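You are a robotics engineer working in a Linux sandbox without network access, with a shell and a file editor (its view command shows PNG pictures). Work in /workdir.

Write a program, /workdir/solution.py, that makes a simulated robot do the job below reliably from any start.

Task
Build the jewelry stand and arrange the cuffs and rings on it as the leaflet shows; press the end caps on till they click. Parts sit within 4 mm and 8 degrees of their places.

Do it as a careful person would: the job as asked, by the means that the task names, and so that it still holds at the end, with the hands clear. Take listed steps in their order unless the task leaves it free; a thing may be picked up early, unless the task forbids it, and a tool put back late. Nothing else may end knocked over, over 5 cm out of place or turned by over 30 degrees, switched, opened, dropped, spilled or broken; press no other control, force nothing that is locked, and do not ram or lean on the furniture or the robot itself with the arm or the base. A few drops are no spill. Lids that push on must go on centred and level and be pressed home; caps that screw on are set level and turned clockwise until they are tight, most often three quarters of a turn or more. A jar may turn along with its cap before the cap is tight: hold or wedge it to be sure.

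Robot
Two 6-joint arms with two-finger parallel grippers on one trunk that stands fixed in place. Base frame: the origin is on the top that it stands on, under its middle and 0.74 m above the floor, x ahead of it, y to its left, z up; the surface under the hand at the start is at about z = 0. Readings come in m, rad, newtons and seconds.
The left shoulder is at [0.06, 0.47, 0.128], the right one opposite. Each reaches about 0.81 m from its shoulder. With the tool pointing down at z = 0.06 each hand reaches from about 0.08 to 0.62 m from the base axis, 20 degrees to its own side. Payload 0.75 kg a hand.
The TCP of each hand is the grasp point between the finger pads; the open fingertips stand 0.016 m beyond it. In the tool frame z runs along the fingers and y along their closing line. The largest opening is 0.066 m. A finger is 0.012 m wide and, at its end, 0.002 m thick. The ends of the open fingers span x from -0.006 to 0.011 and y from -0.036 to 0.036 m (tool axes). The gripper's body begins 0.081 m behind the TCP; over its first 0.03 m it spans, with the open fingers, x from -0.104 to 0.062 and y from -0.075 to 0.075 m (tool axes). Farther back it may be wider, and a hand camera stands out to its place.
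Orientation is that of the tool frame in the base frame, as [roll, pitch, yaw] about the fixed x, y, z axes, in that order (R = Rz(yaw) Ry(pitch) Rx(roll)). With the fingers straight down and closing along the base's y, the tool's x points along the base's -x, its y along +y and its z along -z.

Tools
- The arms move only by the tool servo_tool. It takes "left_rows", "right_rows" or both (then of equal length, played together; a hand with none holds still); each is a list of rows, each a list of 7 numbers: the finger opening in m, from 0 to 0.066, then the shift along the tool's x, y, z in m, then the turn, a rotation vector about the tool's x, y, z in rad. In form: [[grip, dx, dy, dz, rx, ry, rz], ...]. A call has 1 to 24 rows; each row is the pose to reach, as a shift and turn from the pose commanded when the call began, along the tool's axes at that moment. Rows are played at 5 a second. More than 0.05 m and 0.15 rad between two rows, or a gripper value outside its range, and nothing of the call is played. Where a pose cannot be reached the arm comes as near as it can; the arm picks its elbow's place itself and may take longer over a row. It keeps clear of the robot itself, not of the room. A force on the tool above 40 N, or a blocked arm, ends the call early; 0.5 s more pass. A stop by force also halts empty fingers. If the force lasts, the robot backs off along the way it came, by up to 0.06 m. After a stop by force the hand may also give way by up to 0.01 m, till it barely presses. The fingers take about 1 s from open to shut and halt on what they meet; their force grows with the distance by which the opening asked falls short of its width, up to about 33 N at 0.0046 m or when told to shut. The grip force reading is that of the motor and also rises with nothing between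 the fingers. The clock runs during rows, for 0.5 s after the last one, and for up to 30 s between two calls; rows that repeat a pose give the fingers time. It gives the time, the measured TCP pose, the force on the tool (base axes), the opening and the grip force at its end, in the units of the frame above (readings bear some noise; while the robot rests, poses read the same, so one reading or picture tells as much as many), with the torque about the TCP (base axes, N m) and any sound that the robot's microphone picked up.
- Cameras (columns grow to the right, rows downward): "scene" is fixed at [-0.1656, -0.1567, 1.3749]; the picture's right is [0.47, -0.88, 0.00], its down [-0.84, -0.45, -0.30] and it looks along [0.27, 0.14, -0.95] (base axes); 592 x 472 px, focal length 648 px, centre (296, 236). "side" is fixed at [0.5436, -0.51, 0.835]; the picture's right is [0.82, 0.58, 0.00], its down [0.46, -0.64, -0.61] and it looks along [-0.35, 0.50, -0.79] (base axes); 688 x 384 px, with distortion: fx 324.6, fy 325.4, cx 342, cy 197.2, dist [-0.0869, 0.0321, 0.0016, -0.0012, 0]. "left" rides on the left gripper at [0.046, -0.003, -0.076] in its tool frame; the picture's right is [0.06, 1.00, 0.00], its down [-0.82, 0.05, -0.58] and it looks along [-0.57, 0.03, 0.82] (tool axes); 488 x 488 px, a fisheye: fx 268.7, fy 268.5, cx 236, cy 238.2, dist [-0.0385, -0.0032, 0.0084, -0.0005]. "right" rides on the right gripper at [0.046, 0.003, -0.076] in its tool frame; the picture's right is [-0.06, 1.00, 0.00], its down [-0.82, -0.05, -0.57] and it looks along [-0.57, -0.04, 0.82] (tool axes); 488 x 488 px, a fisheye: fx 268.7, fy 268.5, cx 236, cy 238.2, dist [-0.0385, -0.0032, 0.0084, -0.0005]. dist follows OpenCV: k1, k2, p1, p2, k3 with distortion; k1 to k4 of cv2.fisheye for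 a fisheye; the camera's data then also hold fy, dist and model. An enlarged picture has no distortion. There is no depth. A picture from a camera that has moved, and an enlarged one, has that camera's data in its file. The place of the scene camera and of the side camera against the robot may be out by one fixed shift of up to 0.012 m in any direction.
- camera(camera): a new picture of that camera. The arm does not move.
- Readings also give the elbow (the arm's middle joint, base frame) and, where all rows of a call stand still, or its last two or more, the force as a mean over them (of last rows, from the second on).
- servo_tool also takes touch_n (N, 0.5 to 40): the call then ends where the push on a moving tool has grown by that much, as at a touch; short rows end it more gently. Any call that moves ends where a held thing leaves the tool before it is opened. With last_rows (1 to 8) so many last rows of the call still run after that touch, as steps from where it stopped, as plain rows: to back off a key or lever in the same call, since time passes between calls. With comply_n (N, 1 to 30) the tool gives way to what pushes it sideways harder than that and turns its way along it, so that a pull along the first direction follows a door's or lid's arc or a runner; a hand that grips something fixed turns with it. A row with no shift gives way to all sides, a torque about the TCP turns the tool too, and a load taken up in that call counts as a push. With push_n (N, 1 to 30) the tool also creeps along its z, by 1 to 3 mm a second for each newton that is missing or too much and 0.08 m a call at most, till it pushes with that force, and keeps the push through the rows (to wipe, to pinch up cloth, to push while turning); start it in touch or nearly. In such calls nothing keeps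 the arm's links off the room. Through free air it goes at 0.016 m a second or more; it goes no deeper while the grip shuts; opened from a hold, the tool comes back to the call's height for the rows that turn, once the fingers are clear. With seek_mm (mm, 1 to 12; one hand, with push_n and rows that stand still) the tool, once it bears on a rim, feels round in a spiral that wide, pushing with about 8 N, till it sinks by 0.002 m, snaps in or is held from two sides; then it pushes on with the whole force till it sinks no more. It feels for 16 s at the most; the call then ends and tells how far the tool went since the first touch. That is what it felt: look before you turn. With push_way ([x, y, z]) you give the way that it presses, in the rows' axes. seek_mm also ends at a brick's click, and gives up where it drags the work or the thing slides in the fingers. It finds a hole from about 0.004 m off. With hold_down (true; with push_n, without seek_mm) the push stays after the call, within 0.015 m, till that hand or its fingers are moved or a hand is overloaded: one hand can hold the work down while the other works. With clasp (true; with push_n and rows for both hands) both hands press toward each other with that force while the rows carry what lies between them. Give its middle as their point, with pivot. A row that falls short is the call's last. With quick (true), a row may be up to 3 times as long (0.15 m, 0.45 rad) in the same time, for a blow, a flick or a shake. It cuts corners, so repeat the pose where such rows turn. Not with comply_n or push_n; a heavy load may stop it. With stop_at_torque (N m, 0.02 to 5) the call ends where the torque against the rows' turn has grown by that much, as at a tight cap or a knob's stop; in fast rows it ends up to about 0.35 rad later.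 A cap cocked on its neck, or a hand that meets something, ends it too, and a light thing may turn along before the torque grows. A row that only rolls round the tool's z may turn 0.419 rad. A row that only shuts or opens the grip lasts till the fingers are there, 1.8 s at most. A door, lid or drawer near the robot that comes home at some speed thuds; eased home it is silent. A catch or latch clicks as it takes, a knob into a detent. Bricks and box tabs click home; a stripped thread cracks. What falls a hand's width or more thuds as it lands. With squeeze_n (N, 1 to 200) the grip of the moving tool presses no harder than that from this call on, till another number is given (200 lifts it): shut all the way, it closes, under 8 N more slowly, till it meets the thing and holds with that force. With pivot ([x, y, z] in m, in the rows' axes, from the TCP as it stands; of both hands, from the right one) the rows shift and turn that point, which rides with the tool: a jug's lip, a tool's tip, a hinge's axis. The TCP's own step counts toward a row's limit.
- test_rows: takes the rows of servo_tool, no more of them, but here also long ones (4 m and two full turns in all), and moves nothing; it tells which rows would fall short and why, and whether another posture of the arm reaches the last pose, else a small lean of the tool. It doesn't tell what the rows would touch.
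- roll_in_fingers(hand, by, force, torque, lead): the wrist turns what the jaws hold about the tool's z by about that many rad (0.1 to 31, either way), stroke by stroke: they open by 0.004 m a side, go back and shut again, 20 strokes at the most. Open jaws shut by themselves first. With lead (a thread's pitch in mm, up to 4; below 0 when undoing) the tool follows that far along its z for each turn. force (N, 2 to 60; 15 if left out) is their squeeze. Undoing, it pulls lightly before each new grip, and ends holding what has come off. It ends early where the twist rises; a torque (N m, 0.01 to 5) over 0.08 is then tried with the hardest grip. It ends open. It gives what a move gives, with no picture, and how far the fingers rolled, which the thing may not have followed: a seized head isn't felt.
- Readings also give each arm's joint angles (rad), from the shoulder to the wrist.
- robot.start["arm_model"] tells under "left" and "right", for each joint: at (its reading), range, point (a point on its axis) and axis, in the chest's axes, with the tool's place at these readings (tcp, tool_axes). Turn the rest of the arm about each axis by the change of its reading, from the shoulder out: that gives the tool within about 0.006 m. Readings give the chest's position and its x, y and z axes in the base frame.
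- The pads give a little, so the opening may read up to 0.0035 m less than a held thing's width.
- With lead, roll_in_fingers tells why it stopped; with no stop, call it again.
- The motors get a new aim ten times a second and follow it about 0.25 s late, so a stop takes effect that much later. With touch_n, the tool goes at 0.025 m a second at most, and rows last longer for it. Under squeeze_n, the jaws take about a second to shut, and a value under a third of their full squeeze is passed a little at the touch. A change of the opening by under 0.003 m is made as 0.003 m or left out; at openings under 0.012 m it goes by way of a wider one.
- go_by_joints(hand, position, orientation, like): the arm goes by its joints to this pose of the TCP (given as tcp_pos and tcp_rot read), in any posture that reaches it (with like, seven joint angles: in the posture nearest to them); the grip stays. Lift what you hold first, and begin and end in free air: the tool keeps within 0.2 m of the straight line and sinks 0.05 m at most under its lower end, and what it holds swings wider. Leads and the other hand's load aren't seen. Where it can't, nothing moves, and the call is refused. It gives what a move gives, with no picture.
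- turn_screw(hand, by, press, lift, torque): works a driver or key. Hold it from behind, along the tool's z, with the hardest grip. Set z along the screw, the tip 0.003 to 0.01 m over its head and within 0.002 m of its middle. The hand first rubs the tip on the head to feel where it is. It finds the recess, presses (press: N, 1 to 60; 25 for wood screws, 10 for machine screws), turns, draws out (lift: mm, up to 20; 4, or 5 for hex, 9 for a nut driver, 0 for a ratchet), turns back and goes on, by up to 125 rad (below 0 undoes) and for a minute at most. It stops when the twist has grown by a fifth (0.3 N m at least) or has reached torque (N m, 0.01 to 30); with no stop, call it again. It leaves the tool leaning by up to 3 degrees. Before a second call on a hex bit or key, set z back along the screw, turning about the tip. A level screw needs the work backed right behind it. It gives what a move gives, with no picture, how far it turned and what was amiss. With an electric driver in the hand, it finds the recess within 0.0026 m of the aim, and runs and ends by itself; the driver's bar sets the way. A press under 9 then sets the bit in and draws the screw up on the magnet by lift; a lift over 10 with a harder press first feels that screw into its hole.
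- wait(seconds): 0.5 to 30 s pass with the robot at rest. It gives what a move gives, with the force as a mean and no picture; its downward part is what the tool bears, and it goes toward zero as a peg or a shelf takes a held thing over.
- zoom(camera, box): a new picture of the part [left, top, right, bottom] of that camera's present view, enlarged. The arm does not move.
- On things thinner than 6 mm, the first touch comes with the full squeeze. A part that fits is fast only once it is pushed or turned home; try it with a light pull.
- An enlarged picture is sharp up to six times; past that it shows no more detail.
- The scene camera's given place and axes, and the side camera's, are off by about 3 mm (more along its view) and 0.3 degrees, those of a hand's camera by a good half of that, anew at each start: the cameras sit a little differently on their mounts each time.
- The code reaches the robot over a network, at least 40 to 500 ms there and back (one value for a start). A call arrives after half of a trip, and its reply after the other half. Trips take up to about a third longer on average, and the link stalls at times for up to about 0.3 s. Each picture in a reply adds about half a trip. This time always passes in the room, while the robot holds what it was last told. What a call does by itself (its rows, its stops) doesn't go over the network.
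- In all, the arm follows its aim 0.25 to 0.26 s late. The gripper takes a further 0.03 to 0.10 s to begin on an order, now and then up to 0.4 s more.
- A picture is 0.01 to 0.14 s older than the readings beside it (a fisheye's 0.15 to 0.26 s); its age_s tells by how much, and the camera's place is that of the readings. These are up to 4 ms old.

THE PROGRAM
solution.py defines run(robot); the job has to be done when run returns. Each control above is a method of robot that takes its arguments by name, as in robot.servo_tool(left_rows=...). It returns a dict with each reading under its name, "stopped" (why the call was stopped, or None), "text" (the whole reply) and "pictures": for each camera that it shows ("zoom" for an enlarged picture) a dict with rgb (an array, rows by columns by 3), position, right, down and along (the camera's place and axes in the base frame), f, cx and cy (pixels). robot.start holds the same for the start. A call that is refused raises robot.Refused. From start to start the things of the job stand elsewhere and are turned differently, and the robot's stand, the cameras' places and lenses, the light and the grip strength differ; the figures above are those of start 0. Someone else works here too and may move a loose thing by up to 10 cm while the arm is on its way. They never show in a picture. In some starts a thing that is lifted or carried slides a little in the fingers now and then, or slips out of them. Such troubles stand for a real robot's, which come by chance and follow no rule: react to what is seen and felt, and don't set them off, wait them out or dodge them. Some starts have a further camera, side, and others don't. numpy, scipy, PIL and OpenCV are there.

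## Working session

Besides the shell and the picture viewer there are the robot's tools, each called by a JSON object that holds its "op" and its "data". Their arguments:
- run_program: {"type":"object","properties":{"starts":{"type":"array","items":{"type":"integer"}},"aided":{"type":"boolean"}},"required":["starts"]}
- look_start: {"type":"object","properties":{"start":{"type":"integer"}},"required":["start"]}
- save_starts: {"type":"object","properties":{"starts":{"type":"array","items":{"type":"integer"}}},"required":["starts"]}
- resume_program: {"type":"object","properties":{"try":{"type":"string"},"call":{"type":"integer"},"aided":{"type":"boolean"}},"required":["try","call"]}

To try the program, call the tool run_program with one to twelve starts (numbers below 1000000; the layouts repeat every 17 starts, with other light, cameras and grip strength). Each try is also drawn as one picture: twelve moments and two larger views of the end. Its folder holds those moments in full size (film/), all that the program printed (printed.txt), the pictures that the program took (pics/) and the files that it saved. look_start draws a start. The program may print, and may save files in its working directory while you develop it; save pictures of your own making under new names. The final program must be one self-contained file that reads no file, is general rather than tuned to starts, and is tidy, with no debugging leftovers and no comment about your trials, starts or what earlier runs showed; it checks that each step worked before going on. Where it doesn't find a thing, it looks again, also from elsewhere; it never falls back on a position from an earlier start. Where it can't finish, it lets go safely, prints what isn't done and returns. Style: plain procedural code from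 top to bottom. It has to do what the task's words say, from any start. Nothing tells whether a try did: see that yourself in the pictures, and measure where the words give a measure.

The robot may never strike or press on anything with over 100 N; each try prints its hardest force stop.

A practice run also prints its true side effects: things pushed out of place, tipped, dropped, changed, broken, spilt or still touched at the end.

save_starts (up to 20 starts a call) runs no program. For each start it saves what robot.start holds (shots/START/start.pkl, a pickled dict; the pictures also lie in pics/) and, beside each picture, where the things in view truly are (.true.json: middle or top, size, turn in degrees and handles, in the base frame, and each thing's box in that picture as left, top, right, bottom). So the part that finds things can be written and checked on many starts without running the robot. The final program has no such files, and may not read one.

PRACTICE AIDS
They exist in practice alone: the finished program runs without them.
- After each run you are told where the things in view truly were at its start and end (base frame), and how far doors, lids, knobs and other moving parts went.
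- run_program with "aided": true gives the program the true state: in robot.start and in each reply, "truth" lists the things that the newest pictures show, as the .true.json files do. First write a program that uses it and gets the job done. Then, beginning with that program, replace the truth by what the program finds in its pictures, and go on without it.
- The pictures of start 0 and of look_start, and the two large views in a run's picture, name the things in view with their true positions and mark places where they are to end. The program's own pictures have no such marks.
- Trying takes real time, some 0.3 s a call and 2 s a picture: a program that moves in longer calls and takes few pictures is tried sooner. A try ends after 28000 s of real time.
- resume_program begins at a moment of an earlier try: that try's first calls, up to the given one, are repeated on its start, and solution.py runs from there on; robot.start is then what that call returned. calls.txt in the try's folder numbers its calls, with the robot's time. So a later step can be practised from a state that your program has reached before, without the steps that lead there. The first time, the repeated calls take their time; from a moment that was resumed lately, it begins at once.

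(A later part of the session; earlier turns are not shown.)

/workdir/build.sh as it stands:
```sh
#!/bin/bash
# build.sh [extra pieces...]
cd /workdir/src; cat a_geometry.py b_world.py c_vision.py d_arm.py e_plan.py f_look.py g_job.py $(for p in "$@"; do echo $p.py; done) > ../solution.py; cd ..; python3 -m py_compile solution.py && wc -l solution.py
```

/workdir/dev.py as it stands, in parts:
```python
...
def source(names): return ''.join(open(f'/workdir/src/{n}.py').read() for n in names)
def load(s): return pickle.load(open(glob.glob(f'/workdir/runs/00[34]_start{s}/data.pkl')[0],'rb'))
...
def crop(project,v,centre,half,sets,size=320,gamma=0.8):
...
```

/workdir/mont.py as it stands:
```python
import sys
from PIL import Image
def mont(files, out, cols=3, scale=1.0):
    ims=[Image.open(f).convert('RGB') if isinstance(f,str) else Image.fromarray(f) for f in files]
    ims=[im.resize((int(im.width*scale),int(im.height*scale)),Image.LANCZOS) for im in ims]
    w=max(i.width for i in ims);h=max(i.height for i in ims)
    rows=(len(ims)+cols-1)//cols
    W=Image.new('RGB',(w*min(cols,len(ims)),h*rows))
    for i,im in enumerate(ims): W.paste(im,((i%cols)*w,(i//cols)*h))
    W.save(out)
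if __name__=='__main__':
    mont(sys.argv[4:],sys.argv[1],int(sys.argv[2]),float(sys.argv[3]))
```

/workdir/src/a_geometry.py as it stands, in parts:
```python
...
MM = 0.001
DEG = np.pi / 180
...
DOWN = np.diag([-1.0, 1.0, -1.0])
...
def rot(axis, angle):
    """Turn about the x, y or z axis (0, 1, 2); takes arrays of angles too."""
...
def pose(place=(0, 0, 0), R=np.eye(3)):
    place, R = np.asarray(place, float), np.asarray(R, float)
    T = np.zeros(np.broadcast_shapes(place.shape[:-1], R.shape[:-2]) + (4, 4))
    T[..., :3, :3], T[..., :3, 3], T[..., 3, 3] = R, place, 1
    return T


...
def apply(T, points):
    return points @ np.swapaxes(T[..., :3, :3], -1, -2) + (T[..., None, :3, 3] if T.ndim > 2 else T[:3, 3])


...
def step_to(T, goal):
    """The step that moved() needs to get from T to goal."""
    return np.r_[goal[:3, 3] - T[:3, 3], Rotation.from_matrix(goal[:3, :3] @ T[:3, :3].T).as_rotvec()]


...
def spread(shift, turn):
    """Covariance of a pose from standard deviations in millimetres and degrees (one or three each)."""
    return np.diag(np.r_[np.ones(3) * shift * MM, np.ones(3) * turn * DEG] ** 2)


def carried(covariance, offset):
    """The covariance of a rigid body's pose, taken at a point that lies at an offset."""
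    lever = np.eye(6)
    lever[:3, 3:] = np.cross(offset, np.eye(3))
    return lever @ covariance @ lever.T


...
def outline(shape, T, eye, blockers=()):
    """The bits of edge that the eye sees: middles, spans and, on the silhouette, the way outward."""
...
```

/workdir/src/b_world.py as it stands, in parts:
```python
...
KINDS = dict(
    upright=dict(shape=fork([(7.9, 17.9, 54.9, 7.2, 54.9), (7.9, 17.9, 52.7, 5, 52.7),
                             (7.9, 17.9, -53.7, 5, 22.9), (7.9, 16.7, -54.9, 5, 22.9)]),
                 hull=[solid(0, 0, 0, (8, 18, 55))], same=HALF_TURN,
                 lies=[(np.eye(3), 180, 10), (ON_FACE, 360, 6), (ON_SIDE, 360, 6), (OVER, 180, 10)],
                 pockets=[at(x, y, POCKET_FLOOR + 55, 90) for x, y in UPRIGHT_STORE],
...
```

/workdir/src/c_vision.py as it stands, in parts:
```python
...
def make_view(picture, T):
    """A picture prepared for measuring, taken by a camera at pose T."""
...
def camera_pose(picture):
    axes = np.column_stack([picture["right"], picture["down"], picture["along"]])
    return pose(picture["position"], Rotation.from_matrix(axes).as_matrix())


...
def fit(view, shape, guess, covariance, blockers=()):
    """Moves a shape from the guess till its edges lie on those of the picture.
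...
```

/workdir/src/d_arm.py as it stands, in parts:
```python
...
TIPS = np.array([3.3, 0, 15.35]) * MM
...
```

```bash
cd /workdir; ls runs; ls runs/011*/ | head -30; ls runs/011*/ov | head -50; sed -n 18,112p runs/011*/log.txt | grep -v glide | cut -c1-220
```

```text
002_start0
003_start0
003_start1
003_start2
003_start3
003_start4
003_start5
003_start6
003_start7
003_start8
004_start10
004_start11
004_start12
004_start13
004_start14
004_start15
004_start16
004_start9
005_start0
005_start4
005_start8
006_start1
007_start1
007_start3
007_start6
008_start1
008_start3
009_start1
010_start0
010_start6
011_start0
calls.txt
film
film.png
log.txt
ov
pics
printed.txt
solution.py
view019.pkl
view238.pkl
view283.pkl
view328.pkl
view373.pkl
019.jpg
021.jpg
023.jpg
025.jpg
027.jpg
030.jpg
033.jpg
035.jpg
039.jpg
041.jpg
043.jpg
045.jpg
048.jpg
051.jpg
054.jpg
057.jpg
059.jpg
067.jpg
074.jpg
081.jpg
090.jpg
102.jpg
107.jpg
115.jpg
117.jpg
129.jpg
131.jpg
142.jpg
150.jpg
155.jpg
157.jpg
172.jpg
179.jpg
190.jpg
193.jpg
205.jpg
217.jpg
220.jpg
238.jpg
240.jpg
243.jpg
245.jpg
247.jpg
250.jpg
252.jpg
255.jpg
257.jpg
259.jpg
261.jpg
264.jpg
4    found silver ring [-223.4  -49.8    4.5][-0.  0. -0.] m0.57 err[-0.4  0.2 -0.5] tilt 0/0
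45     grip 66.0 -> 65.9 0.1
48     grip 40.0 -> 40.0 0.1
50     grip 18.0 -> 18.0 0.0
50 mount [ 46.2  -3.  -75.9][-35.   0.  86.] 0.86
56     travel 26 l 6s q [-52.   1.  94.   0.  80.   0.] miss [ 3.2  1.1  0.7 -2.  -1.5  4.8] 
56   look 27 l sup 0.82 len 0.61  corr [ 99.2  -3.9 -51.2] [ 7.1 19.6 -5. ] rest [-0.1 -0.2 -1.  -0.6 -2.5 -0.9]
64     travel 29 l 8s q [ -60.    8.   87.    6.   70. -124.] miss [ 0.3  1.4  1.4 -0.4 -2.5 -1.7] 
64   look 30 l sup 0.88 len 0.53  corr [2.9 5.3 2.3] [-2.2  0.3 -0.8] rest [ 0.8 -0.3 -0.2 -2.7 -1.2 -1.5]
76     travel 32 l 12s q [-48.  -9. 115.  -6.  45. 138.] miss [-3.9 -1.8  0.5  7.2  0.2 -8.1] 
76   look 33 l sup 0.84 len 0.59  corr [-6.3  1.9  4.1] [1.8 0.7 0.7] rest [-0.   0.6 -0.3  1.6 -0.4 -2.5]
81     travel 34 l 5s q [-24. -25. 118.   2.  86. 109.] miss [ 1.6 -2.  -2.3 -4.   2.9  5.1] 
81   look 35 l sup 0.73 len 0.79  corr [-9.5  1.2  1.4] [ 1.2 -0.6 -0.1] rest [-0.5  1.  -0.3  3.7 -2.1 -2.1]
90     travel 37 l 8s q [  0. -23.  94.   0. 110.   0.] miss [-5.5 -0.5  1.1  1.7  0.4 -4.4] 
91     grip 66.0 -> 65.9 0.0
93     grip 40.0 -> 40.0 0.1
95     grip 18.0 -> 18.0 0.1
95 mount [ 46.6   1.9 -78.5][-35.  -0.  94.] 0.93
102     travel 44 r 6s q [ 59. -12. 127.   0.  30.  -0.] miss [ 2.6  2.9  0.6  1.8  5.4 -2.3] 
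102   look 45 r sup 0.77 len 0.72  corr [ 29.9 -11.8 -22.6] [-5.6 16.5  4.7] rest [ 0.2 -0.1 -0.1 -0.1  0.3  0.3]
110     travel 47 r 9s q [  55.    7.   95.    3.   42. -125.] miss [-1.7  1.1  4.6 -6.3 -2.7  4.5] 
110   look 48 r sup 0.88 len 0.56  corr [3.2 0.5 3.5] [ 0.5  0.3 -0.8] rest [ 0.6  0.7  0.4 -1.8  0.4 -0.8]
122     travel 50 r 12s q [ 74.   7.  95.  -9.  42. 136.] miss [-0.3  6.  -6.6 -0.8  7.1  2.1] 
122   look 51 r sup 0.85 len 0.60  corr [-0.  -1.   1.2] [ 1.5  2.  -0.8] rest [-0.5 -0.   0.4 -1.2  0.5 -0.2]
130     travel 53 r 8s q [ 58. -24. 118.  -1.  79.   6.] miss [-3.5 -3.7 -0.2  3.3 -1.9 -1.2] 
130   look 54 r sup 0.78 len 0.43  corr [ 0.4 -3.7  0.8] [ 2.2  1.4 -0.2] rest [-0.3 -0.7  0.1  0.6  1.4 -1.1]
136     travel 55 r 6s q [  0. -23.  94.   0. 110.   0.] miss [-4.2  1.2 -2.7  0.6  1.5 -5.6] 
136 PLAN 55 walnut upright left cost 2.2 direct w36 tilts 30 30 0.5s
141     travel 56 l 5s q [ -4.  -6. 116. -23.  90. -55.] miss [-1.2  3.2 -0.2 -0.8  4.8  1.2] 
141   look 57 l sup 0.75 len 0.59  corr [-2.4  5.3  0.2] [0.7 1.7 0.4] rest [ 0.1 -0.3 -0.5  0.9 -1.9 -0.3]
141   sight walnut upright 0.65/0.57 0.67/0.61 moved [ 0.1 -0.2 -1.2 -0.9 -0.2  0.3] [-75.7 308.3  62.7][-1.  0. 59.] err[ 0.3  0.3 -1.3] tilt 1/0
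143   look 59 l sup 0.73 len 0.59  corr [-0.8  1.4  0. ] [ 1.7  0.4 -0.2] rest [-0.1 -0.3 -0.4  1.1 -2.4 -0.5]
143   sight walnut upright 0.62/0.53 0.68/0.63 moved [ 0.2  0.1 -0.7  0.1 -0.4 -0.1] [-75.5 308.4  62. ][-1. -0. 59.] err[ 0.5  0.4 -2. ] tilt 1/0
150     grip 0.0 -> 35.3 33.1
161     travel 66 l 8s q [ -48.   40.   51.  -18.   72. -132.] miss [ 2.1  4.  -0.1  1.4 -1.5  0.6] 
161   look 67 l sup 0.80 len 0.35  corr [-5.3 -0.1 -5. ] [1.  1.3 2.2] rest [-0.1 -0.3 -0.5  1.5 -2.3  3.2]
161   aim sup ['0.66', '0.66'] slid [ 0.4 -1.  -2.5  1.6  0.1  1.5] goal [0. 0. 0.] err[ 2.1 -0.2 -0.3] tilt 2/0
170   look 74 l sup 0.80 len 0.40  corr [-0.5  1.  -1. ] [ 1.3  0.5 -0.4] rest [-0.1 -0.1 -0.4  1.8 -2.7  3.6]
170   aim sup ['0.67', '0.67'] slid [-0.2  0.1  0.5  0.1  0.2 -0.1] goal [0. 0. 0.] err[ 2.2 -0.4  0. ] tilt 0/2
180   lower 13.6 of 15
180   look 81 l sup 0.80 len 0.40  corr [-0.3  0.1 -0.1] [ 1.4  1.2 -0.5] rest [-0.4 -0.2 -0.5  2.  -2.7  3.5]
180   aim sup ['0.63', '0.63'] slid [-0.  -0.1 -1.  -0.  -1.2  0.2] goal [0. 0. 0.] err[ 2.2 -0.1  0. ] tilt 1/2
192   look 90 l sup 0.80 len 0.38  corr [-0.4  0.1 -0.3] [ 0.9  0.9 -0.5] rest [-0.2  0.1 -0.3  2.1 -2.6  3.5]
192   aim sup ['0.60', '0.60'] slid [-0.1  0.  -0.  -0.2 -0.1  0.3] goal [0. 0. 0.] err[1.8 0.2 0.4] tilt 1/2
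209   lower 15.5 of 15
209   look 102 l sup 0.79 len 0.37  corr [-0.1  0.5 -0.4] [ 1.6  0.8 -0.2] rest [-0.2 -0.2 -0.4  2.  -2.8  3.6]
209   aim sup ['0.65', '0.64'] slid [-0.   0.1  0.3  0.2  0.3 -0.5] goal [0. 0. 0.] err[ 2.5 -0.   0.3] tilt 0/2
215   look 107 l sup 0.79 len 0.38  corr [ 0.1 -0.1  0.2] [ 1.  1. -0.] rest [-0.1 -0.3 -0.3  1.7 -2.5  3.1]
215   aim sup ['0.64', '0.64'] slid [-0.1  0.1  0.2  0.   0.  -0.1] goal [0. 0. 0.] err[ 2.6 -0.1 -0.1] tilt 0/2
```

View /workdir/runs/011_start0/ov/074.jpg

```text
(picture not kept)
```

View /workdir/runs/011_start0/ov/059.jpg

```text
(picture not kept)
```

```bash
cd /workdir; sed -n 66,84p runs/011*/calls.txt | cut -c1-200; grep -n "glide" runs/011*/log.txt | sed -n 6,22p | cut -c1-200; cp solution.py v/draft011.py
cat > solution.py <<'E'
import numpy as np
from scipy.spatial.transform import Rotation
np.set_printoptions(precision=1,suppress=True,linewidth=200)
def tr(r):
    t=r.get('truth'); t=t['things'] if isinstance(t,dict) else t
    return [(x['centre'],x.get('tilt'),x.get('turn')) for x in t if 'upright' in x['name']]
def run(robot):
    r=robot.wait(seconds=0.5); print(r['text']); print(tr(robot.camera(camera='left')))
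    R=Rotation.from_euler('xyz',r['left_tcp_rot']).as_matrix(); p=np.array(r['left_tcp_pos'])
    r=robot.servo_tool(left_rows=[[0]*7]*3,push_n=10,seek_mm=4,push_way=(R.T@[0,0,-1]).tolist())
    print(r['text']); print(r['stopped'],(np.array(r['left_tcp_pos'])-p)*1e3,list(r.keys())); print(tr(robot.camera(camera='left')))
    r=robot.servo_tool(left_rows=[[0]*7]*3)
    print(r['text']); print(r['stopped'],(np.array(r['left_tcp_pos'])-p)*1e3); print(tr(robot.camera(camera='left')))
E
```

```text
66 160.6 s servo_tool
67 160.9 s camera
68 163.0 s servo_tool
69 164.5 s servo_tool
70 166.0 s servo_tool
71 167.4 s servo_tool
72 168.9 s servo_tool
73 170.3 s servo_tool
74 170.7 s camera
75 172.6 s servo_tool
76 174.0 s servo_tool
77 175.5 s servo_tool
78 176.9 s servo_tool
79 178.4 s servo_tool
80 179.8 s servo_tool
81 180.2 s camera
82 181.9 s servo_tool
83 183.3 s servo_tool
84 184.8 s servo_tool
60:163       glide 68 z121.4 miss [-1.3  0.5 -1.3  5.8  1.9 -1.2] F [-1.2  1.  -0.4] sag [ 1.6 -2.2 -0.8 -2.5 -2.5 -0.5] band [1.1 1.  0.9 1.4 1.1 0.9]
61:164       glide 69 z121.4 miss [ 0.7 -0.7 -0.5 -1.2 -5.   2.7] F [ 2.1 -1.6 -0.5] sag [ 2.  -2.3 -1.3 -3.6  0.1  0. ] band [1.1 0.9 1.  1.6 0.8 0.9]
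62:166       glide 70 z121.4 miss [ 0.7  1.  -0.3  1.  -0.2 -2.1] F [-0.4 -0.2 -1.3] sag [ 1.3 -2.4 -1.5 -3.4 -0.5 -1.5] band [1.1 0.9 1.  1.6 0.7 0.8]
63:167       glide 71 z121.4 miss [ 1.6 -0.1  1.5 -6.  -0.7  2.3] F [ 1.6 -2.5  0.4] sag [ 0.3 -2.6 -0.1 -1.9 -0.2 -2. ] band [1.2 1.  0.9 1.7 0.7 0.9]
64:169       glide 72 z121.4 miss [ 0.5  1.2 -0.1  2.9  3.6 -0.2] F [-0.8  1.3 -0.2] sag [-0.6 -3.1  0.9 -1.7 -2.5 -1.9] band [1.2 1.  1.  1.7 0.4 0.9]
65:170       glide 73 z121.4 miss [ 0.5  0.1  0.1  0.8 -0.7  0.1] F [-0.9  0.9 -0.5] sag [-0.7 -3.6  2.1 -2.2 -3.2 -1.7] band [1.3 1.  1.1 1.7 0.6 0.9]
68:173       glide 75 z120.4 miss [ 0.9  0.8 -0.2 -1.4 -1.2  3.8] F [ 0.3 -0.6  0.2] sag [-1.3 -2.6 -0.  -2.1 -1.2 -1.8] band [1.2 1.  1.2 1.7 1.1 0.9]
69:174       glide 76 z120.4 miss [-0.   0.2 -0.1 -1.4  1.5  2.3] F [ 1.5 -0.8 -0.7] sag [-1.6 -2.  -1.2 -1.4 -0.4 -1.5] band [1.2 1.1 1.3 1.7 1.2 0.9]
70:176       glide 77 z117.9 miss [-1.1 -0.1 -0.7  4.6  3.2 -0.5] F [-0.5  0.4 -0.5] sag [-1.6 -2.  -1.2 -1.4 -0.4 -1.5] band [1.2 1.1 1.3 1.7 1.2 0.9]
71:177       glide 78 z115.4 miss [ 0.3 -1.   1.4 -2.3 -4.8  3.1] F [ 1.9 -0.1 -0.7] sag [-1.6 -2.  -1.2 -1.4 -0.4 -1.5] band [1.2 1.1 1.3 1.7 1.2 0.9]
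72:178       glide 79 z112.9 miss [-0.  -0.1  2.8 -2.  -2.  -4.4] F [-1.3  1.5 -0.3] sag [-1.6 -2.  -1.2 -1.4 -0.4 -1.5] band [1.2 1.1 1.3 1.7 1.2 0.9]
73:180       glide 80 z110.4 miss [ 0.4 -0.3  5.2 -4.  -5.5 -2.4] F [-0.2  0.6  1.4] sag [-1.6 -2.  -1.2 -1.4 -0.4 -1.5] band [1.2 1.1 1.3 1.7 1.2 0.9]
77:182       glide 82 z121.0 miss [-0.5 -0.7 -3.1  2.6  1.7  1.5] F [ 1.  -1.4 -1.3] sag [-1.6 -2.  -1.2 -1.4 -0.4 -1.5] band [1.2 1.1 1.3 1.7 1.2 0.9]
78:183       glide 83 z121.0 miss [-0.  -1.3  0.4 -0.6 -1.  -1.5] F [ 0.4  0.3 -0.8] sag [-1.  -3.4  1.7 -1.7 -1.4 -0.9] band [1.3 1.1 1.1 1.7 1.1 0.9]
79:185       glide 84 z121.0 miss [-0.9 -0.7 -1.9  0.7  3.3 -1.5] F [ 0.1 -1.2 -0.1] sag [-0.6 -4.5  1.5 -0.9 -1.2 -1.2] band [1.3 1.2 1.1 1.7 1.  0.9]
80:186       glide 85 z121.0 miss [-0.5  0.3  1.6  0.5 -0.3 -1.9] F [0.2 0.2 0. ] sag [-0.5 -3.6  1.8 -1.2 -2.5 -1.2] band [1.3 1.1 1.1 1.6 0.9 0.9]
81:188       glide 86 z121.0 miss [-0.2  1.1 -1.1  4.5  1.4 -0.7] F [-0.3  1.5  0.4] sag [-0.7 -3.5  0.8 -1.9 -3.3 -1.3] band [1.3 1.1 1.  1.7 1.1 0.9]
```

{"op": "resume_program", "data": {"try": "011_start0", "call": 77, "aided": true}}

```text
start 0: the program ran to its end; ended at 198 s after 6 calls; force stops 0; side effects: jewelry post0 is still touched; picture: runs/012_start0/film.png
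truly, at the start (base frame, m): walnut upright middle [0.299, 0.368, 0.064], turned 59.0 degrees; walnut upright middle [0.433, 0.373, 0.064], turned 38.0 degrees; velvet bar middle [0.36, 0.305, 0.025], turned -90.0 degrees; gold cuff middle [0.356, -0.174, 0.033], turned -170.0 degrees; silver cuff middle [0.269, 0.055, 0.033], turned -164.0 degrees; black cuff middle [0.315, -0.197, 0.033], turned 0.0 degrees; teal cuff middle [0.17, -0.197, 0.028], turned 108.0 degrees; ring cone middle [0.45, -0.12, 0.047], turned -90.0 degrees; ring cone middle [0.45, -0.175, 0.047], turned -90.0 degrees; gold ring middle [0.335, -0.289, 0.014], turned -168.0 degrees; red ring middle [0.446, -0.309, 0.014], turned -136.0 degrees; silver ring middle [0.152, 0.01, 0.005], turned 13.0 degrees; green ring middle [0.173, -0.25, 0.005], turned -41.0 degrees; pink earring dish middle [0.251, 0.257, 0.022], turned -106.0 degrees; brass end cap middle [0.163, 0.239, 0.012], turned 133.0 degrees; brass end cap middle [0.216, 0.347, 0.016], turned 165.0 degrees
truly, at the end (base frame, m): walnut upright middle [0.41, -0.029, 0.084], turned 91.0 degrees; walnut upright middle [0.433, 0.373, 0.064], turned 38.0 degrees; velvet bar middle [0.36, 0.305, 0.025], turned -90.0 degrees; gold cuff middle [0.356, -0.174, 0.033], turned -170.0 degrees; silver cuff middle [0.269, 0.055, 0.033], turned -164.0 degrees; black cuff middle [0.315, -0.197, 0.033], turned 0.0 degrees; teal cuff middle [0.17, -0.197, 0.028], turned 108.0 degrees; ring cone middle [0.45, -0.12, 0.047], turned -90.0 degrees; ring cone middle [0.45, -0.175, 0.047], turned -90.0 degrees; gold ring middle [0.335, -0.289, 0.014], turned -168.0 degrees; red ring middle [0.446, -0.309, 0.014], turned -136.0 degrees; silver ring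 middle [0.152, 0.01, 0.005], turned 13.0 degrees; green ring middle [0.173, -0.25, 0.005], turned -41.0 degrees; pink earring dish middle [0.251, 0.257, 0.022], turned -106.0 degrees; brass end cap middle [0.163, 0.239, 0.012], turned 133.0 degrees; brass end cap middle [0.216, 0.347, 0.016], turned 165.0 degrees
4
left_tcp_pos: [0.4132, -0.0179, 0.1041]
left_tcp_rot: [3.119, -0.469, -1.611]
left_contact_force: [-3.7, 3.0, 6.8]
left_mean force: [-0.71, -0.84, 8.0]
left_wrist_torque: [-0.15, -0.05, 0.08]
left_opening: 0.0353
left_grip_force: 33.0
left_joint angles: [0.834, 0.703, 0.0, 0.986, 0.374, 1.147, 2.257]
left_elbow: [0.2211, 0.293, 0.3181]
right_tcp_pos: [0.2799, -0.4709, 0.3289]
right_tcp_rot: [-3.141, 0.003, -3.14]
right_contact_force: [0.7, 0.2, 0.1]
right_mean force: [0.1, 0.0, 0.05]
right_wrist_torque: [-0.02, 0.0, -0.03]
right_opening: 0.0659
right_grip_force: 0.1
right_joint angles: [-0.003, -0.403, 0.0, 1.63, 0.0, 1.913, -0.007]
right_elbow: [-0.0029, -0.4701, 0.4269]
left joints allow a turn about the tool's z of: [5.236, -0.698]
the left tool went since the first touch: [0.0006, 0.0019, -0.0026]
chest position: [-0.0001, -0.0001, 0.1281]
chest axes: [[1.0, 0.0, 0.0001], [0.0, 1.0, 0.0], [-0.0001, 0.0, 1.0]]
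None [ 2.1 -2.1 -4.1] ['stopped', 'text', 'clock', 'left_tcp_pos', 'left_tcp_rot', 'left_contact_force', 'left_mean force', 'left_wrist_torque', 'left_opening', 'left_grip_force', 'left_joint angles', 'left_elbow', 'right_tcp_pos', 'right_tcp_rot', 'right_contact_force', 'right_mean force', 'right_wrist_torque', 'right_opening', 'right_grip_force', 'right_joint angles', 'right_elbow', "left joints allow a turn about the tool's z of", 'the left tool went since the first touch', 'chest position', 'chest axes', 'truth', 'pictures']
[([0.409, -0.029, 0.084], 1, None), ([0.433, 0.373, 0.064], 0, None)]
clock: 197.4
left_tcp_pos: [0.4133, -0.0179, 0.1041]
left_tcp_rot: [3.121, -0.468, -1.611]
left_contact_force: [-3.0, 2.3, 6.7]
left_mean force: [-3.05, 2.33, 6.93]
left_wrist_torque: [-0.16, -0.06, 0.06]
left_opening: 0.0353
left_grip_force: 32.5
left_joint angles: [0.834, 0.705, 0.0, 0.986, 0.374, 1.148, 2.255]
left_elbow: [0.2211, 0.293, 0.3181]
right_tcp_pos: [0.2799, -0.4709, 0.3289]
right_tcp_rot: [-3.141, 0.003, -3.14]
right_contact_force: [0.7, 0.4, -0.3]
right_mean force: [0.12, -0.08, 0.18]
right_wrist_torque: [0.01, 0.02, 0.02]
right_opening: 0.0659
right_grip_force: 0.0
right_joint angles: [-0.003, -0.403, 0.0, 1.63, 0.0, 1.913, -0.007]
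right_elbow: [-0.0029, -0.4701, 0.4269]
left joints allow a turn about the tool's z of: [5.236, -0.698]
chest position: [-0.0001, -0.0001, 0.1281]
chest axes: [[1.0, 0.0, 0.0001], [0.0, 1.0, 0.0], [-0.0001, 0.0, 1.0]]
None [ 2.2 -2.1 -4.1]
[([0.41, -0.029, 0.084], 1, None), ([0.433, 0.373, 0.064], 0, None)]
```

```bash
cd /workdir; ./build.sh; ls runs/011_start0/pics | sed -n 1,200p | tr '\n' ' ' | cut -c1-1500; cat dev.py | head -40
```

```text
1443 solution.py
000_left.json 000_left.png 000_right.json 000_right.png 000_scene.json 000_scene.png 000_side.json 000_side.png 003_scene.json 003_scene.png 004_scene.json 004_scene.png 005_zoom.json 005_zoom.png 006_zoom.json 006_zoom.png 007_zoom.json 007_zoom.png 008_zoom.json 008_zoom.png 009_zoom.json 009_zoom.png 010_zoom.json 010_zoom.png 011_zoom.json 011_zoom.png 012_zoom.json 012_zoom.png 013_zoom.json 013_zoom.png 014_zoom.json 014_zoom.png 016_zoom.json 016_zoom.png 017_zoom.json 017_zoom.png 018_zoom.json 018_zoom.png 019_zoom.json 019_zoom.png 020_zoom.json 020_zoom.png 023_left.json 023_left.png 025_left.json 025_left.png 027_left.json 027_left.png 030_left.json 030_left.png 034_left.json 034_left.png 039_left.json 039_left.png 042_left.json 042_left.png 047_right.json 047_right.png 049_right.json 049_right.png 052_right.json 052_right.png 055_right.json 055_right.png 059_right.json 059_right.png 063_right.json 063_right.png 067_right.json 067_right.png 071_left.json 071_left.png 074_left.json 074_left.png 083_left.json 083_left.png 091_left.json 091_left.png 099_left.json 099_left.png 110_left.json 110_left.png 123_left.json 123_left.png 129_left.json 129_left.png 138_left.json 138_left.png 140_left.json 140_left.png 153_left.json 153_left.png 155_left.json 155_left.png 167_left.json 167_left.png 177_right.json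 177_right.png 183_left.json 183_left.png 185_left.json 185_left.png 202_left.json 202_left.png 209_left.json 209_left.png 221_left.json 221_left.png 224_left.json 224_
import pickle,glob,sys,time,json
import numpy as np, cv2
np.set_printoptions(precision=2,suppress=True,linewidth=200)
from mont import mont
def source(names): return ''.join(open(f'/workdir/src/{n}.py').read() for n in names)
def load(s): return pickle.load(open(glob.glob(f'/workdir/runs/00[34]_start{s}/data.pkl')[0],'rb'))
def origin(T):
    c=[t for t in T if t['name']=='ring cone'][0]['centre']; return np.array([c[0]-0.075,c[1]+0.18,0])
def crop(project,v,centre,half,sets,size=320,gamma=0.8):
    u=project(v,centre); k=size/2/half
    M=np.array([[k,0,size/2-u[0]*k],[0,k,size/2-u[1]*k]])
    im=cv2.warpAffine(v['rgb'].astype(np.uint8),M,(size,size),flags=cv2.INTER_CUBIC); im=(255*(im/255.)**gamma).astype(np.uint8)
    for P,col in sets:
        if len(P):
            for w in (project(v,P)-u)*k+size/2:
                if np.all(np.abs(w)<5000): cv2.circle(im,tuple(np.rint(w*16).astype(int).tolist()),10,col,-1,cv2.LINE_AA,4)
    return im
```

```bash
cd /workdir; cat > i1.py <<'E'
from dev import *
exec(source('a_geometry b_world c_vision d_arm e_plan f_look g_job'.split()))
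from PIL import Image
def pic(p):
    d=json.load(open(p+'.json')); d['rgb']=np.array(Image.open(p+'.png').convert('RGB')); return d
if __name__=='__main__':
    p=pic('runs/011_start0/pics/091_left'); print({k:v for k,v in p.items() if k!='rgb'})
    mount=pose(np.array([46.2,-3,-75.9])*MM,Rotation.from_euler('xyz',[-35,0,86.5],degrees=True).as_matrix())
    im=p['rgb'][150:260,155:325]; im=(255*(im/255.)**0.6).astype(np.uint8)
    cv2.imwrite('v/a.png',cv2.resize(im,None,fx=6,fy=6,interpolation=cv2.INTER_CUBIC)[...,::-1])
E
python3 i1.py
```

```text
{'position': [0.4174, -0.0261, 0.202], 'right': [-0.9981, 0.0091, 0.0609], 'down': [0.0198, 0.984, 0.1769], 'along': [-0.0584, 0.1778, -0.9823], 'f': 268.7, 'cx': 236.0, 'cy': 238.2, 'fy': 268.5, 'dist': [-0.0385, -0.0032, 0.0084, -0.0005], 'model': 'fisheye', 'age_s': 0.205}
```

View /workdir/v/a.png

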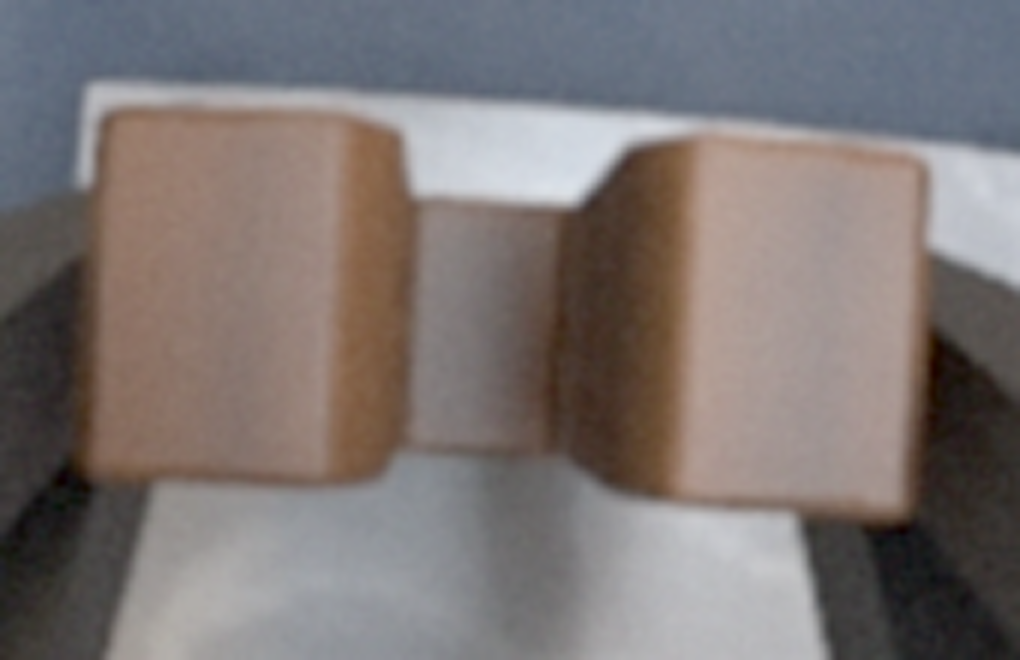

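```bash
cd /workdir; cat > i2.py <<'E'
from i1 import *
p0=pic('runs/011_start0/pics/000_left'); 
rd=pose([0.3303,0.1261,0.2248],Rotation.from_euler('xyz',[3.124,-0.014,3.138]).as_matrix())
given=inv(rd)@camera_pose(p0); print(given*[1,1,1,1000], Rotation.from_matrix(given[:3,:3]).as_euler('xyz',degrees=True))
mount=given.copy(); mount[:3,3]=np.array([46.2,-3,-75.9])*MM
sh=KINDS['upright']['shape']
ims=[]
for name in ('083','091'):
  p=pic('runs/011_start0/pics/%s_left'%name); v=make_view(p,mount)
  # part in the tool frame
  R=rot(1,30*DEG)@DOWN; 
  best=None
  for pitch in (30,-30):
    R=rot(1,pitch*DEG)@DOWN; g=pose(Z*30*MM-R@(TIPS-Z*8*MM),R); H=inv(g)
    if best is None or H[0,2]>0: best=H
  H=best
  for cov in (spread((2,.5,2),(2.5,5,1.5)),spread((2,.3,2),(.3,5,.3))):
    r=fit(v,sh,H,carried(cov,H[:3,3]-TIPS))
    print(name,r['support'],step_to(H,r['pose'])*np.r_[[1e3]*3,[57.3]*3],np.sqrt(np.diag(r['covariance']))*np.r_[[1e3]*3,[57.3]*3])
    P=outline(sh,r['pose'],mount[:3,3])[0]
    ims.append(crop(project,v,apply(H,Z*.05),80,[(P,(0,255,0))],size=700,gamma=.6)[170:530])
cv2.imwrite('v/a.png',np.vstack([np.hstack(ims[:2]),np.hstack(ims[2:])])[...,::-1])
E
python3 i2.py
```

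```text
[[   0.06   -0.82   -0.57   46.57]
 [   1.      0.05    0.03   -3.4 ]
 [  -0.     -0.57    0.82  -77.63]
 [   0.      0.      0.   1000.  ]] [-35.04   0.    86.58]
083 0.615827161370605 [ 0.01  0.61 -1.   -0.55  0.57 -0.34] [0.13 0.13 0.15 0.15 0.15 0.15]
083 0.6145574307401461 [-0.    0.45 -0.98 -0.38  0.56 -0.25] [0.13 0.11 0.15 0.13 0.15 0.14]
091 0.6406650045850758 [ 0.15  0.58 -1.19 -0.6   0.6  -0.24] [0.13 0.13 0.15 0.15 0.15 0.14]
091 0.6345212097767772 [ 0.13  0.43 -1.13 -0.44  0.63 -0.14] [0.13 0.11 0.15 0.13 0.15 0.13]
```

View /workdir/v/a.png

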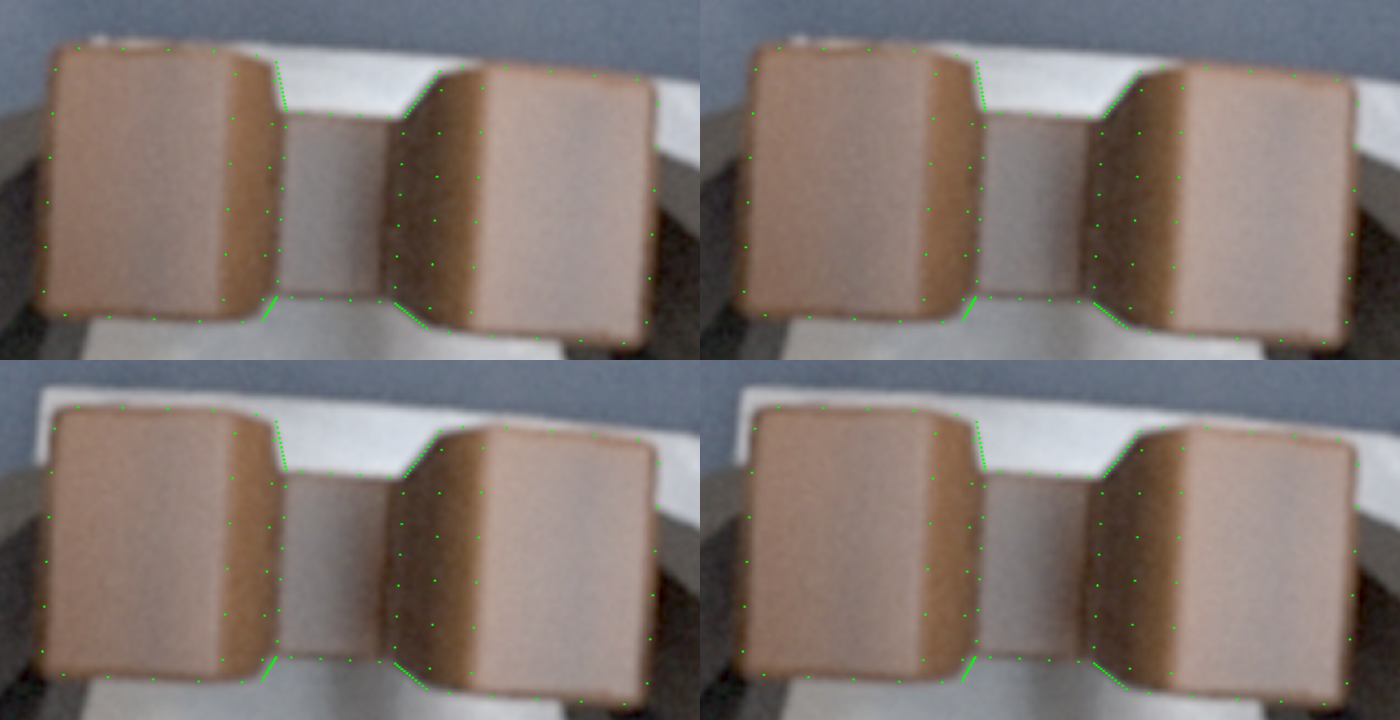

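```bash
cd /workdir; grep -E "left_tcp|clock" runs/012_start0/printed.txt; ls runs/012_start0/pics; cat > i3.py <<'E'
from i1 import *
import re
t=open('runs/012_start0/printed.txt').read()
P=[eval(x) for x in re.findall(r'left_tcp_pos: (.*)',t)]; R=[eval(x) for x in re.findall(r'left_tcp_rot: (.*)',t)]
fs=sorted(glob.glob('runs/012_start0/pics/*_left.json'))
for f in fs:
    c=camera_pose(json.load(open(f)))
    print(f[-14:],[ (inv(pose(p,Rotation.from_euler('xyz',r).as_matrix()))@c)[:3,3]*1e3 for p,r in zip(P,R)])
for s in range(6):
    st=pickle.load(open(f'shots/{s}/start.pkl','rb')) if glob.glob(f'shots/{s}/start.pkl') else None
    if st:
        for h in ('left','right'):
            g=inv(pose(st[h+'_tcp_pos'],Rotation.from_euler('xyz',st[h+'_tcp_rot']).as_matrix()))@camera_pose(st['pictures'][h]); print(s,h,g[:3,3]*1e3,Rotation.from_matrix(g[:3,:3]).as_euler('xyz',degrees=True))
E
python3 i3.py
```

```text
clock: 176.8
left_tcp_pos: [0.4111, -0.0158, 0.1082]
left_tcp_rot: [3.1, -0.431, -1.62]
clock: 195.4
left_tcp_pos: [0.4132, -0.0179, 0.1041]
left_tcp_rot: [3.119, -0.469, -1.611]
None [ 2.1 -2.1 -4.1] ['stopped', 'text', 'clock', 'left_tcp_pos', 'left_tcp_rot', 'left_contact_force', 'left_mean force', 'left_wrist_torque', 'left_opening', 'left_grip_force', 'left_joint angles', 'left_elbow', 'right_tcp_pos', 'right_tcp_rot', 'right_contact_force', 'right_mean force', 'right_wrist_torque', 'right_opening', 'right_grip_force', 'right_joint angles', 'right_elbow', "left joints allow a turn about the tool's z of", 'the left tool went since the first touch', 'chest position', 'chest axes', 'truth', 'pictures']
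clock: 197.4
left_tcp_pos: [0.4133, -0.0179, 0.1041]
left_tcp_rot: [3.121, -0.468, -1.611]
099_left.json
099_left.png
102_left.json
102_left.png
104_left.json
104_left.png
/099_left.json [array([ 47.53,  -2.63, -77.38]), array([ 50.53,  -1.76, -79.95]), array([ 50.45,  -1.82, -79.99])]
/102_left.json [array([ 44.95,  -3.51, -74.31]), array([ 47.85,  -2.58, -76.95]), array([ 47.77,  -2.64, -76.99])]
/104_left.json [array([ 44.95,  -3.51, -74.31]), array([ 47.85,  -2.58, -76.95]), array([ 47.77,  -2.64, -76.99])]
0 left [ 46.57  -3.4  -77.63] [-35.04   0.    86.58]
0 right [ 47.16   1.26 -76.48] [-35.01  -0.06  93.54]
1 left [ 46.81  -3.35 -77.31] [-35.02  -0.01  86.66]
1 right [ 47.63   2.15 -76.32] [-35.05  -0.04  93.43]
2 left [ 46.64  -2.6  -76.9 ] [-35.1   -0.05  86.54]
2 right [ 47.76   3.11 -76.18] [-35.13   0.03  93.4 ]
3 left [ 46.86  -2.8  -77.01] [-35.19  -0.11  86.49]
3 right [ 47.64   3.14 -76.21] [-35.14  -0.1   93.48]
4 left [ 46.55  -3.3  -76.83] [-35.06  -0.01  86.51]
4 right [ 47.01   1.89 -76.49] [-35.    -0.01  93.39]
5 left [ 46.81  -3.18 -77.44] [-35.15   0.06  86.64]
5 right [ 47.45   1.36 -76.27] [-35.09   0.03  93.49]
```

```bash
cd /workdir; ls runs/00[5-9]*/ runs/010*/ | grep -v "^$" | tr '\n' ' '; echo; cat runs/010_start0/solution.py | tail -60; cat cal1.py | head -30
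```

```text
runs/005_start0/: cal.pkl calls.txt data.pkl film film.png pics printed.txt solution.py runs/005_start4/: cal.pkl calls.txt data.pkl film film.png pics printed.txt solution.py runs/005_start8/: cal.pkl calls.txt data.pkl film film.png pics printed.txt solution.py runs/006_start1/: calls.txt data.pkl film film.png pics printed.txt solution.py runs/007_start1/: calls.txt film film.png pics printed.txt solution.py runs/007_start3/: calls.txt film film.png pics printed.txt solution.py runs/007_start6/: calls.txt film film.png pics printed.txt solution.py runs/008_start1/: calls.txt data.pkl film film.png pics printed.txt solution.py runs/008_start3/: calls.txt data.pkl film film.png pics printed.txt solution.py runs/009_start1/: calls.txt data.pkl film film.png pics printed.txt solution.py runs/010_start0/: calls.txt film film.png log.txt ov pics printed.txt solution.py view019.pkl runs/010_start6/: calls.txt film film.png log.txt ov pics printed.txt solution.py view013.pkl 
def _(f,arm):
    f(arm); _L('mount',_p(arm['mount']),'%.2f'%_S['fit']['support'])
@_wrap('look')
def _(f,arm,but=None):
    v=f(arm,but); r=_S['fit']; _L('  look',_S['n'],arm['hand'][0],'sup %.2f len %.2f'%(r['support'],r['length']),'' if v['located'] else 'LOST','corr',step_to(pose(v['tool'][:3,3]),r['pose'])[3:]*1e3,(_S.get('pre',v['tool'])[:3,3]-v['tool'][:3,3])*1e3,'rest',arm['errors'][18:]*1e3); return v
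@_wrap('play')
def _(f,arm,c):
    r=f(arm,c)
    if 'shoulder' in arm: _S['pre']=true_tool(arm)
    return r
@_wrap('sight')
def _(f,arm,part):
    T=part['pose']; _S['fits']=[]
    try: f(arm,part)
    finally: _L('  sight',part['name'],' '.join('%.2f/%.2f'%(r['support'],r['weakest']) for r in _S['fits'] if r['length']<8*part['shape']['radius']*4 and 'planes' in r['_s']),'moved',step_to(T,part['pose'] if part['pose'] is not None else T)*np.r_[[1e3]*3,[57.3]*3],_p(part['pose']),_err(part,part['pose']))
@_wrap('aim')
def _(f,arm,target,near):
    part=arm['held']; H=part['in hand']; T=f(arm,target,near); k=len(target['parents'])
    _L('  aim','sup',['%.2f'%r['support'] for r in _S['fits'][-2-k:]],'slid',step_to(H,part['in hand'])*np.r_[[1e3]*3,[57.3]*3],'goal',step_to(target['pose'],T@part['in hand'])[:3]*1e3,_err(part,true_tool(arm)@part['in hand'])); return T
@_wrap('glide')
def _(f,arm,T,learn=True):
    f(arm,T,learn); e=step_to(T,true_tool(arm))*1e3; _L('      glide',_S['n'],'z%.1f'%(T[2,3]*1e3),'miss',e,'F',np.array(_S['r'][arm['hand']+'_contact_force']),'sag',arm['sag']*1e3,'band',arm['band'])
@_wrap('travel')
def _(f,arm,q):
    t=_S['clock']; a=arm['adrift']; f(arm,q); _L('    travel',_S['n'],arm['hand'][0],'%.0fs'%(_S['clock']-t),'q',(q*57.3).round(),'miss',(arm['q']-q)*1e3,'resync' if a else '')
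@_wrap('lower')
def _(f,arm,T,entry):
    h=f(arm,T,entry); _L('  lower','%.1f of %.0f'%(h*1e3,entry*1e3)); return h
@_wrap('set_grip')
def _(f,arm,o):
    f(arm,o); _L('    grip %.1f -> %.1f'%(o*1e3,arm['opening']*1e3),_S['r'][arm['hand']+'_grip_force'])
@_wrap('press_home')
def _(f,arm):
    g=globals()['play']; T=true_tool(arm)
    def p(arm,c):
        r=g(arm,c); _L('    press',step_to(T,true_tool(arm))*1e3,np.array(_S['r'][arm['hand']+'_contact_force'])); return r
    globals()['play']=p
    try: r=f(arm)
    finally: globals()['play']=g
    _L('  pressed',r); return r
@_wrap('plan')
def _(f,cell,parts,seat):
    t=_time.process_time(); m=f(cell,parts,seat)
    _L('PLAN',_S['n'],seat['name'],m['arm']['hand'],'cost %.1f'%m['cost'],'direct' if m['target'] is seat else 'VIA '+_p(m['target']['pose']),'w%.0f'%(m['width']*1e3),'tilts %.0f %.0f'%tuple(np.degrees(np.arccos(-m[k][2,2])) for k in('take','put')),'%.1fs'%(_time.process_time()-t)); return m
@_wrap('put')
def _(f,m):
    f(m); _L('PUT',m['part']['name'],'seated' if m['part']['seat'] else 'loose',_p(m['part']['pose']))
_init=Setback.__init__
def _sb(s,*a): _L('SETBACK',_S['n'],*a); _init(s,*a)
Setback.__init__=_sb
_real_run=run
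def run(robot):
    _os.makedirs('ov',exist_ok=True); _S['f']=open('log.txt','w'); t=robot.start.get('truth')
    if t:
        _S['truth']=t; c=[x['centre'] for x in _things(t) if x['name']=='ring cone' and abs(x['centre'][2]-0.047)<0.002]
        for x,y in [(x,y) for x in (.375,.325) for y in (.06,.01,-.04)]:
            if any(abs(k[0]-x-.075)<.003 and min(abs(k[1]-y+.18),abs(k[1]-y+.235))<.002 for k in c): _S['O']=np.array([x,y,0])
    try: _real_run(_Spy(robot))
    except Exception: _L(_tb.format_exc()); raise
    finally: _flush(); _L('END calls',_S['n'],'cpu %.0f real %.0f'%(_time.process_time(),_time.time()-_S['t0']))
from kin0 import *
import pickle
from scipy.optimize import least_squares
np.set_printoptions(precision=1,suppress=True,linewidth=200)
def gtorque(A,q):
    T,J,ax,pt=fk(A,q,True)
    wr=pt[4]; ms=[(0.8,(pt[1]+pt[2])/2,2),(0.7,(pt[2]+wr)/2,3),(0.8,wr+T[:3,:3]@[-0.01,0,0.08],6)]
    t=np.zeros(6)
    for m,c,n in ms: t[:n]+=(np.cross(c-pt[:n],[0,0,-9.81*m])*ax[:n]).sum(1)
    return t
for run in ['005_start0','005_start4','005_start8']:
    st=pickle.load(open(f'runs/{run}/data.pkl','rb'))['start']
    C=pickle.load(open(f'runs/{run}/cal.pkl','rb'))
    for h in('left','right'):
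        A=arm(st,h); S=[c for c in C if c['h']==h and c['good']>0.65 and (c['tag']=='view' )]
        for c in S: c['qq']=ik(A,c['T'],c['q']); c['g']=gtorque(A,c['qq'])
        for mode in (0,1,2):
            def res(x):
                r=[]
                for c in S:
                    q=c['qq']+x[:6]+(mode>=1)*x[12:18]*c['g']
                    T=fk(A,q)@mk(x[6:9],Rot.from_rotvec(x[9:12]).as_matrix())
                    if mode==2: T=mk(x[18:21],Rot.from_rotvec(x[21:24]).as_matrix())@T
                    r.append(diff(c['Tt'],T)/[.0005,.0005,.0005,.002,.002,.002])
                return np.r_[np.concatenate(r),x/np.array([.1]*6+[.002]*3+[.004]*3+[.03]*6+[.005]*3+[.005]*3)]
            o=least_squares(res,np.zeros(24),loss='soft_l1'); r=res(o.x)[:-24].reshape(-1,6)*[.5,.5,.5,2,2,2]
            print(run,h,mode,len(S),'off',o.x[:6]*1e3,'cam',o.x[6:12]*1e3,'comp',o.x[12:18]*1e3,'base',o.x[18:]*1e3 if mode==2 else '','med',np.median(np.abs(r),0)*1.48)
        if run=='005_start4' and h=='left':
            for c,x in zip(S,r): print('     ',c['zoom'],x,(c['q']*57.3).round(),c['g'])
```

```bash
cd /workdir; cat > solution.py <<'E'
import numpy as np,pickle
from scipy.spatial.transform import Rotation
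def run(robot):
    rng=np.random.default_rng(1); D=[]
    r=robot.wait(seconds=0.5)
    R=Rotation.from_euler('xyz',r['left_tcp_rot']).as_matrix(); at=np.zeros(3)
    goals=[np.array([0,0,.02])]+[np.array([0.002*k,0,.02]) for k in range(-1,-11,-1)]+[np.array([0.002*k,0,.02]) for k in range(-9,1)]+[np.r_[rng.uniform(-.02,.02,2),rng.uniform(.015,.05)] for k in range(12)]
    for g in goals:
        d=R.T@(g-at); at=g; n=int(np.linalg.norm(d)/.01)+1
        r=robot.servo_tool(left_rows=[[0,*(d*(i+1)/n),0,0,0] for i in range(n)]+[[0,*d,0,0,0]])
        c=robot.camera(camera='left'); w=robot.wait(seconds=1)
        D.append(dict(g=g,r={k:v for k,v in r.items() if k!='pictures'},w={k:v for k,v in w.items() if k!='pictures'},p=c['pictures']['left']))
    pickle.dump(D,open('data.pkl','wb'))
E
```

```text
(no output)
```

{"op": "resume_program", "data": {"try": "011_start0", "call": 74}}

```text
start 0: the program ran to its end; ended at 296 s after 100 calls; force stops 0; side effects: jewelry post0 is still touched; picture: runs/013_start0/film.png
truly, at the start (base frame, m): walnut upright middle [0.299, 0.368, 0.064], turned 59.0 degrees; walnut upright middle [0.433, 0.373, 0.064], turned 38.0 degrees; velvet bar middle [0.36, 0.305, 0.025], turned -90.0 degrees; gold cuff middle [0.356, -0.174, 0.033], turned -170.0 degrees; silver cuff middle [0.269, 0.055, 0.033], turned -164.0 degrees; black cuff middle [0.315, -0.197, 0.033], turned 0.0 degrees; teal cuff middle [0.17, -0.197, 0.028], turned 108.0 degrees; ring cone middle [0.45, -0.12, 0.047], turned -90.0 degrees; ring cone middle [0.45, -0.175, 0.047], turned -90.0 degrees; gold ring middle [0.335, -0.289, 0.014], turned -168.0 degrees; red ring middle [0.446, -0.309, 0.014], turned -136.0 degrees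; silver ring middle [0.152, 0.01, 0.005], turned 13.0 degrees; green ring middle [0.173, -0.25, 0.005], turned -41.0 degrees; pink earring dish middle [0.251, 0.257, 0.022], turned -106.0 degrees; brass end cap middle [0.163, 0.239, 0.012], turned 133.0 degrees; brass end cap middle [0.216, 0.347, 0.016], turned 165.0 degrees
truly, at the end (base frame, m): walnut upright middle [0.414, -0.024, 0.129], turned 90.0 degrees; walnut upright middle [0.433, 0.373, 0.064], turned 38.0 degrees; velvet bar middle [0.36, 0.305, 0.025], turned -90.0 degrees; gold cuff middle [0.356, -0.174, 0.033], turned -170.0 degrees; silver cuff middle [0.269, 0.055, 0.033], turned -164.0 degrees; black cuff middle [0.315, -0.197, 0.033], turned 0.0 degrees; teal cuff middle [0.17, -0.197, 0.028], turned 108.0 degrees; ring cone middle [0.45, -0.12, 0.047], turned -90.0 degrees; ring cone middle [0.45, -0.175, 0.047], turned -90.0 degrees; gold ring middle [0.335, -0.289, 0.014], turned -168.0 degrees; red ring middle [0.446, -0.309, 0.014], turned -136.0 degrees; silver ring middle [0.152, 0.01, 0.005], turned 13.0 degrees; green ring middle [0.173, -0.25, 0.005], turned -41.0 degrees; pink earring dish middle [0.251, 0.257, 0.022], turned -106.0 degrees; brass end cap middle [0.163, 0.239, 0.012], turned 133.0 degrees; brass end cap middle [0.216, 0.347, 0.016], turned 165.0 degrees
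```

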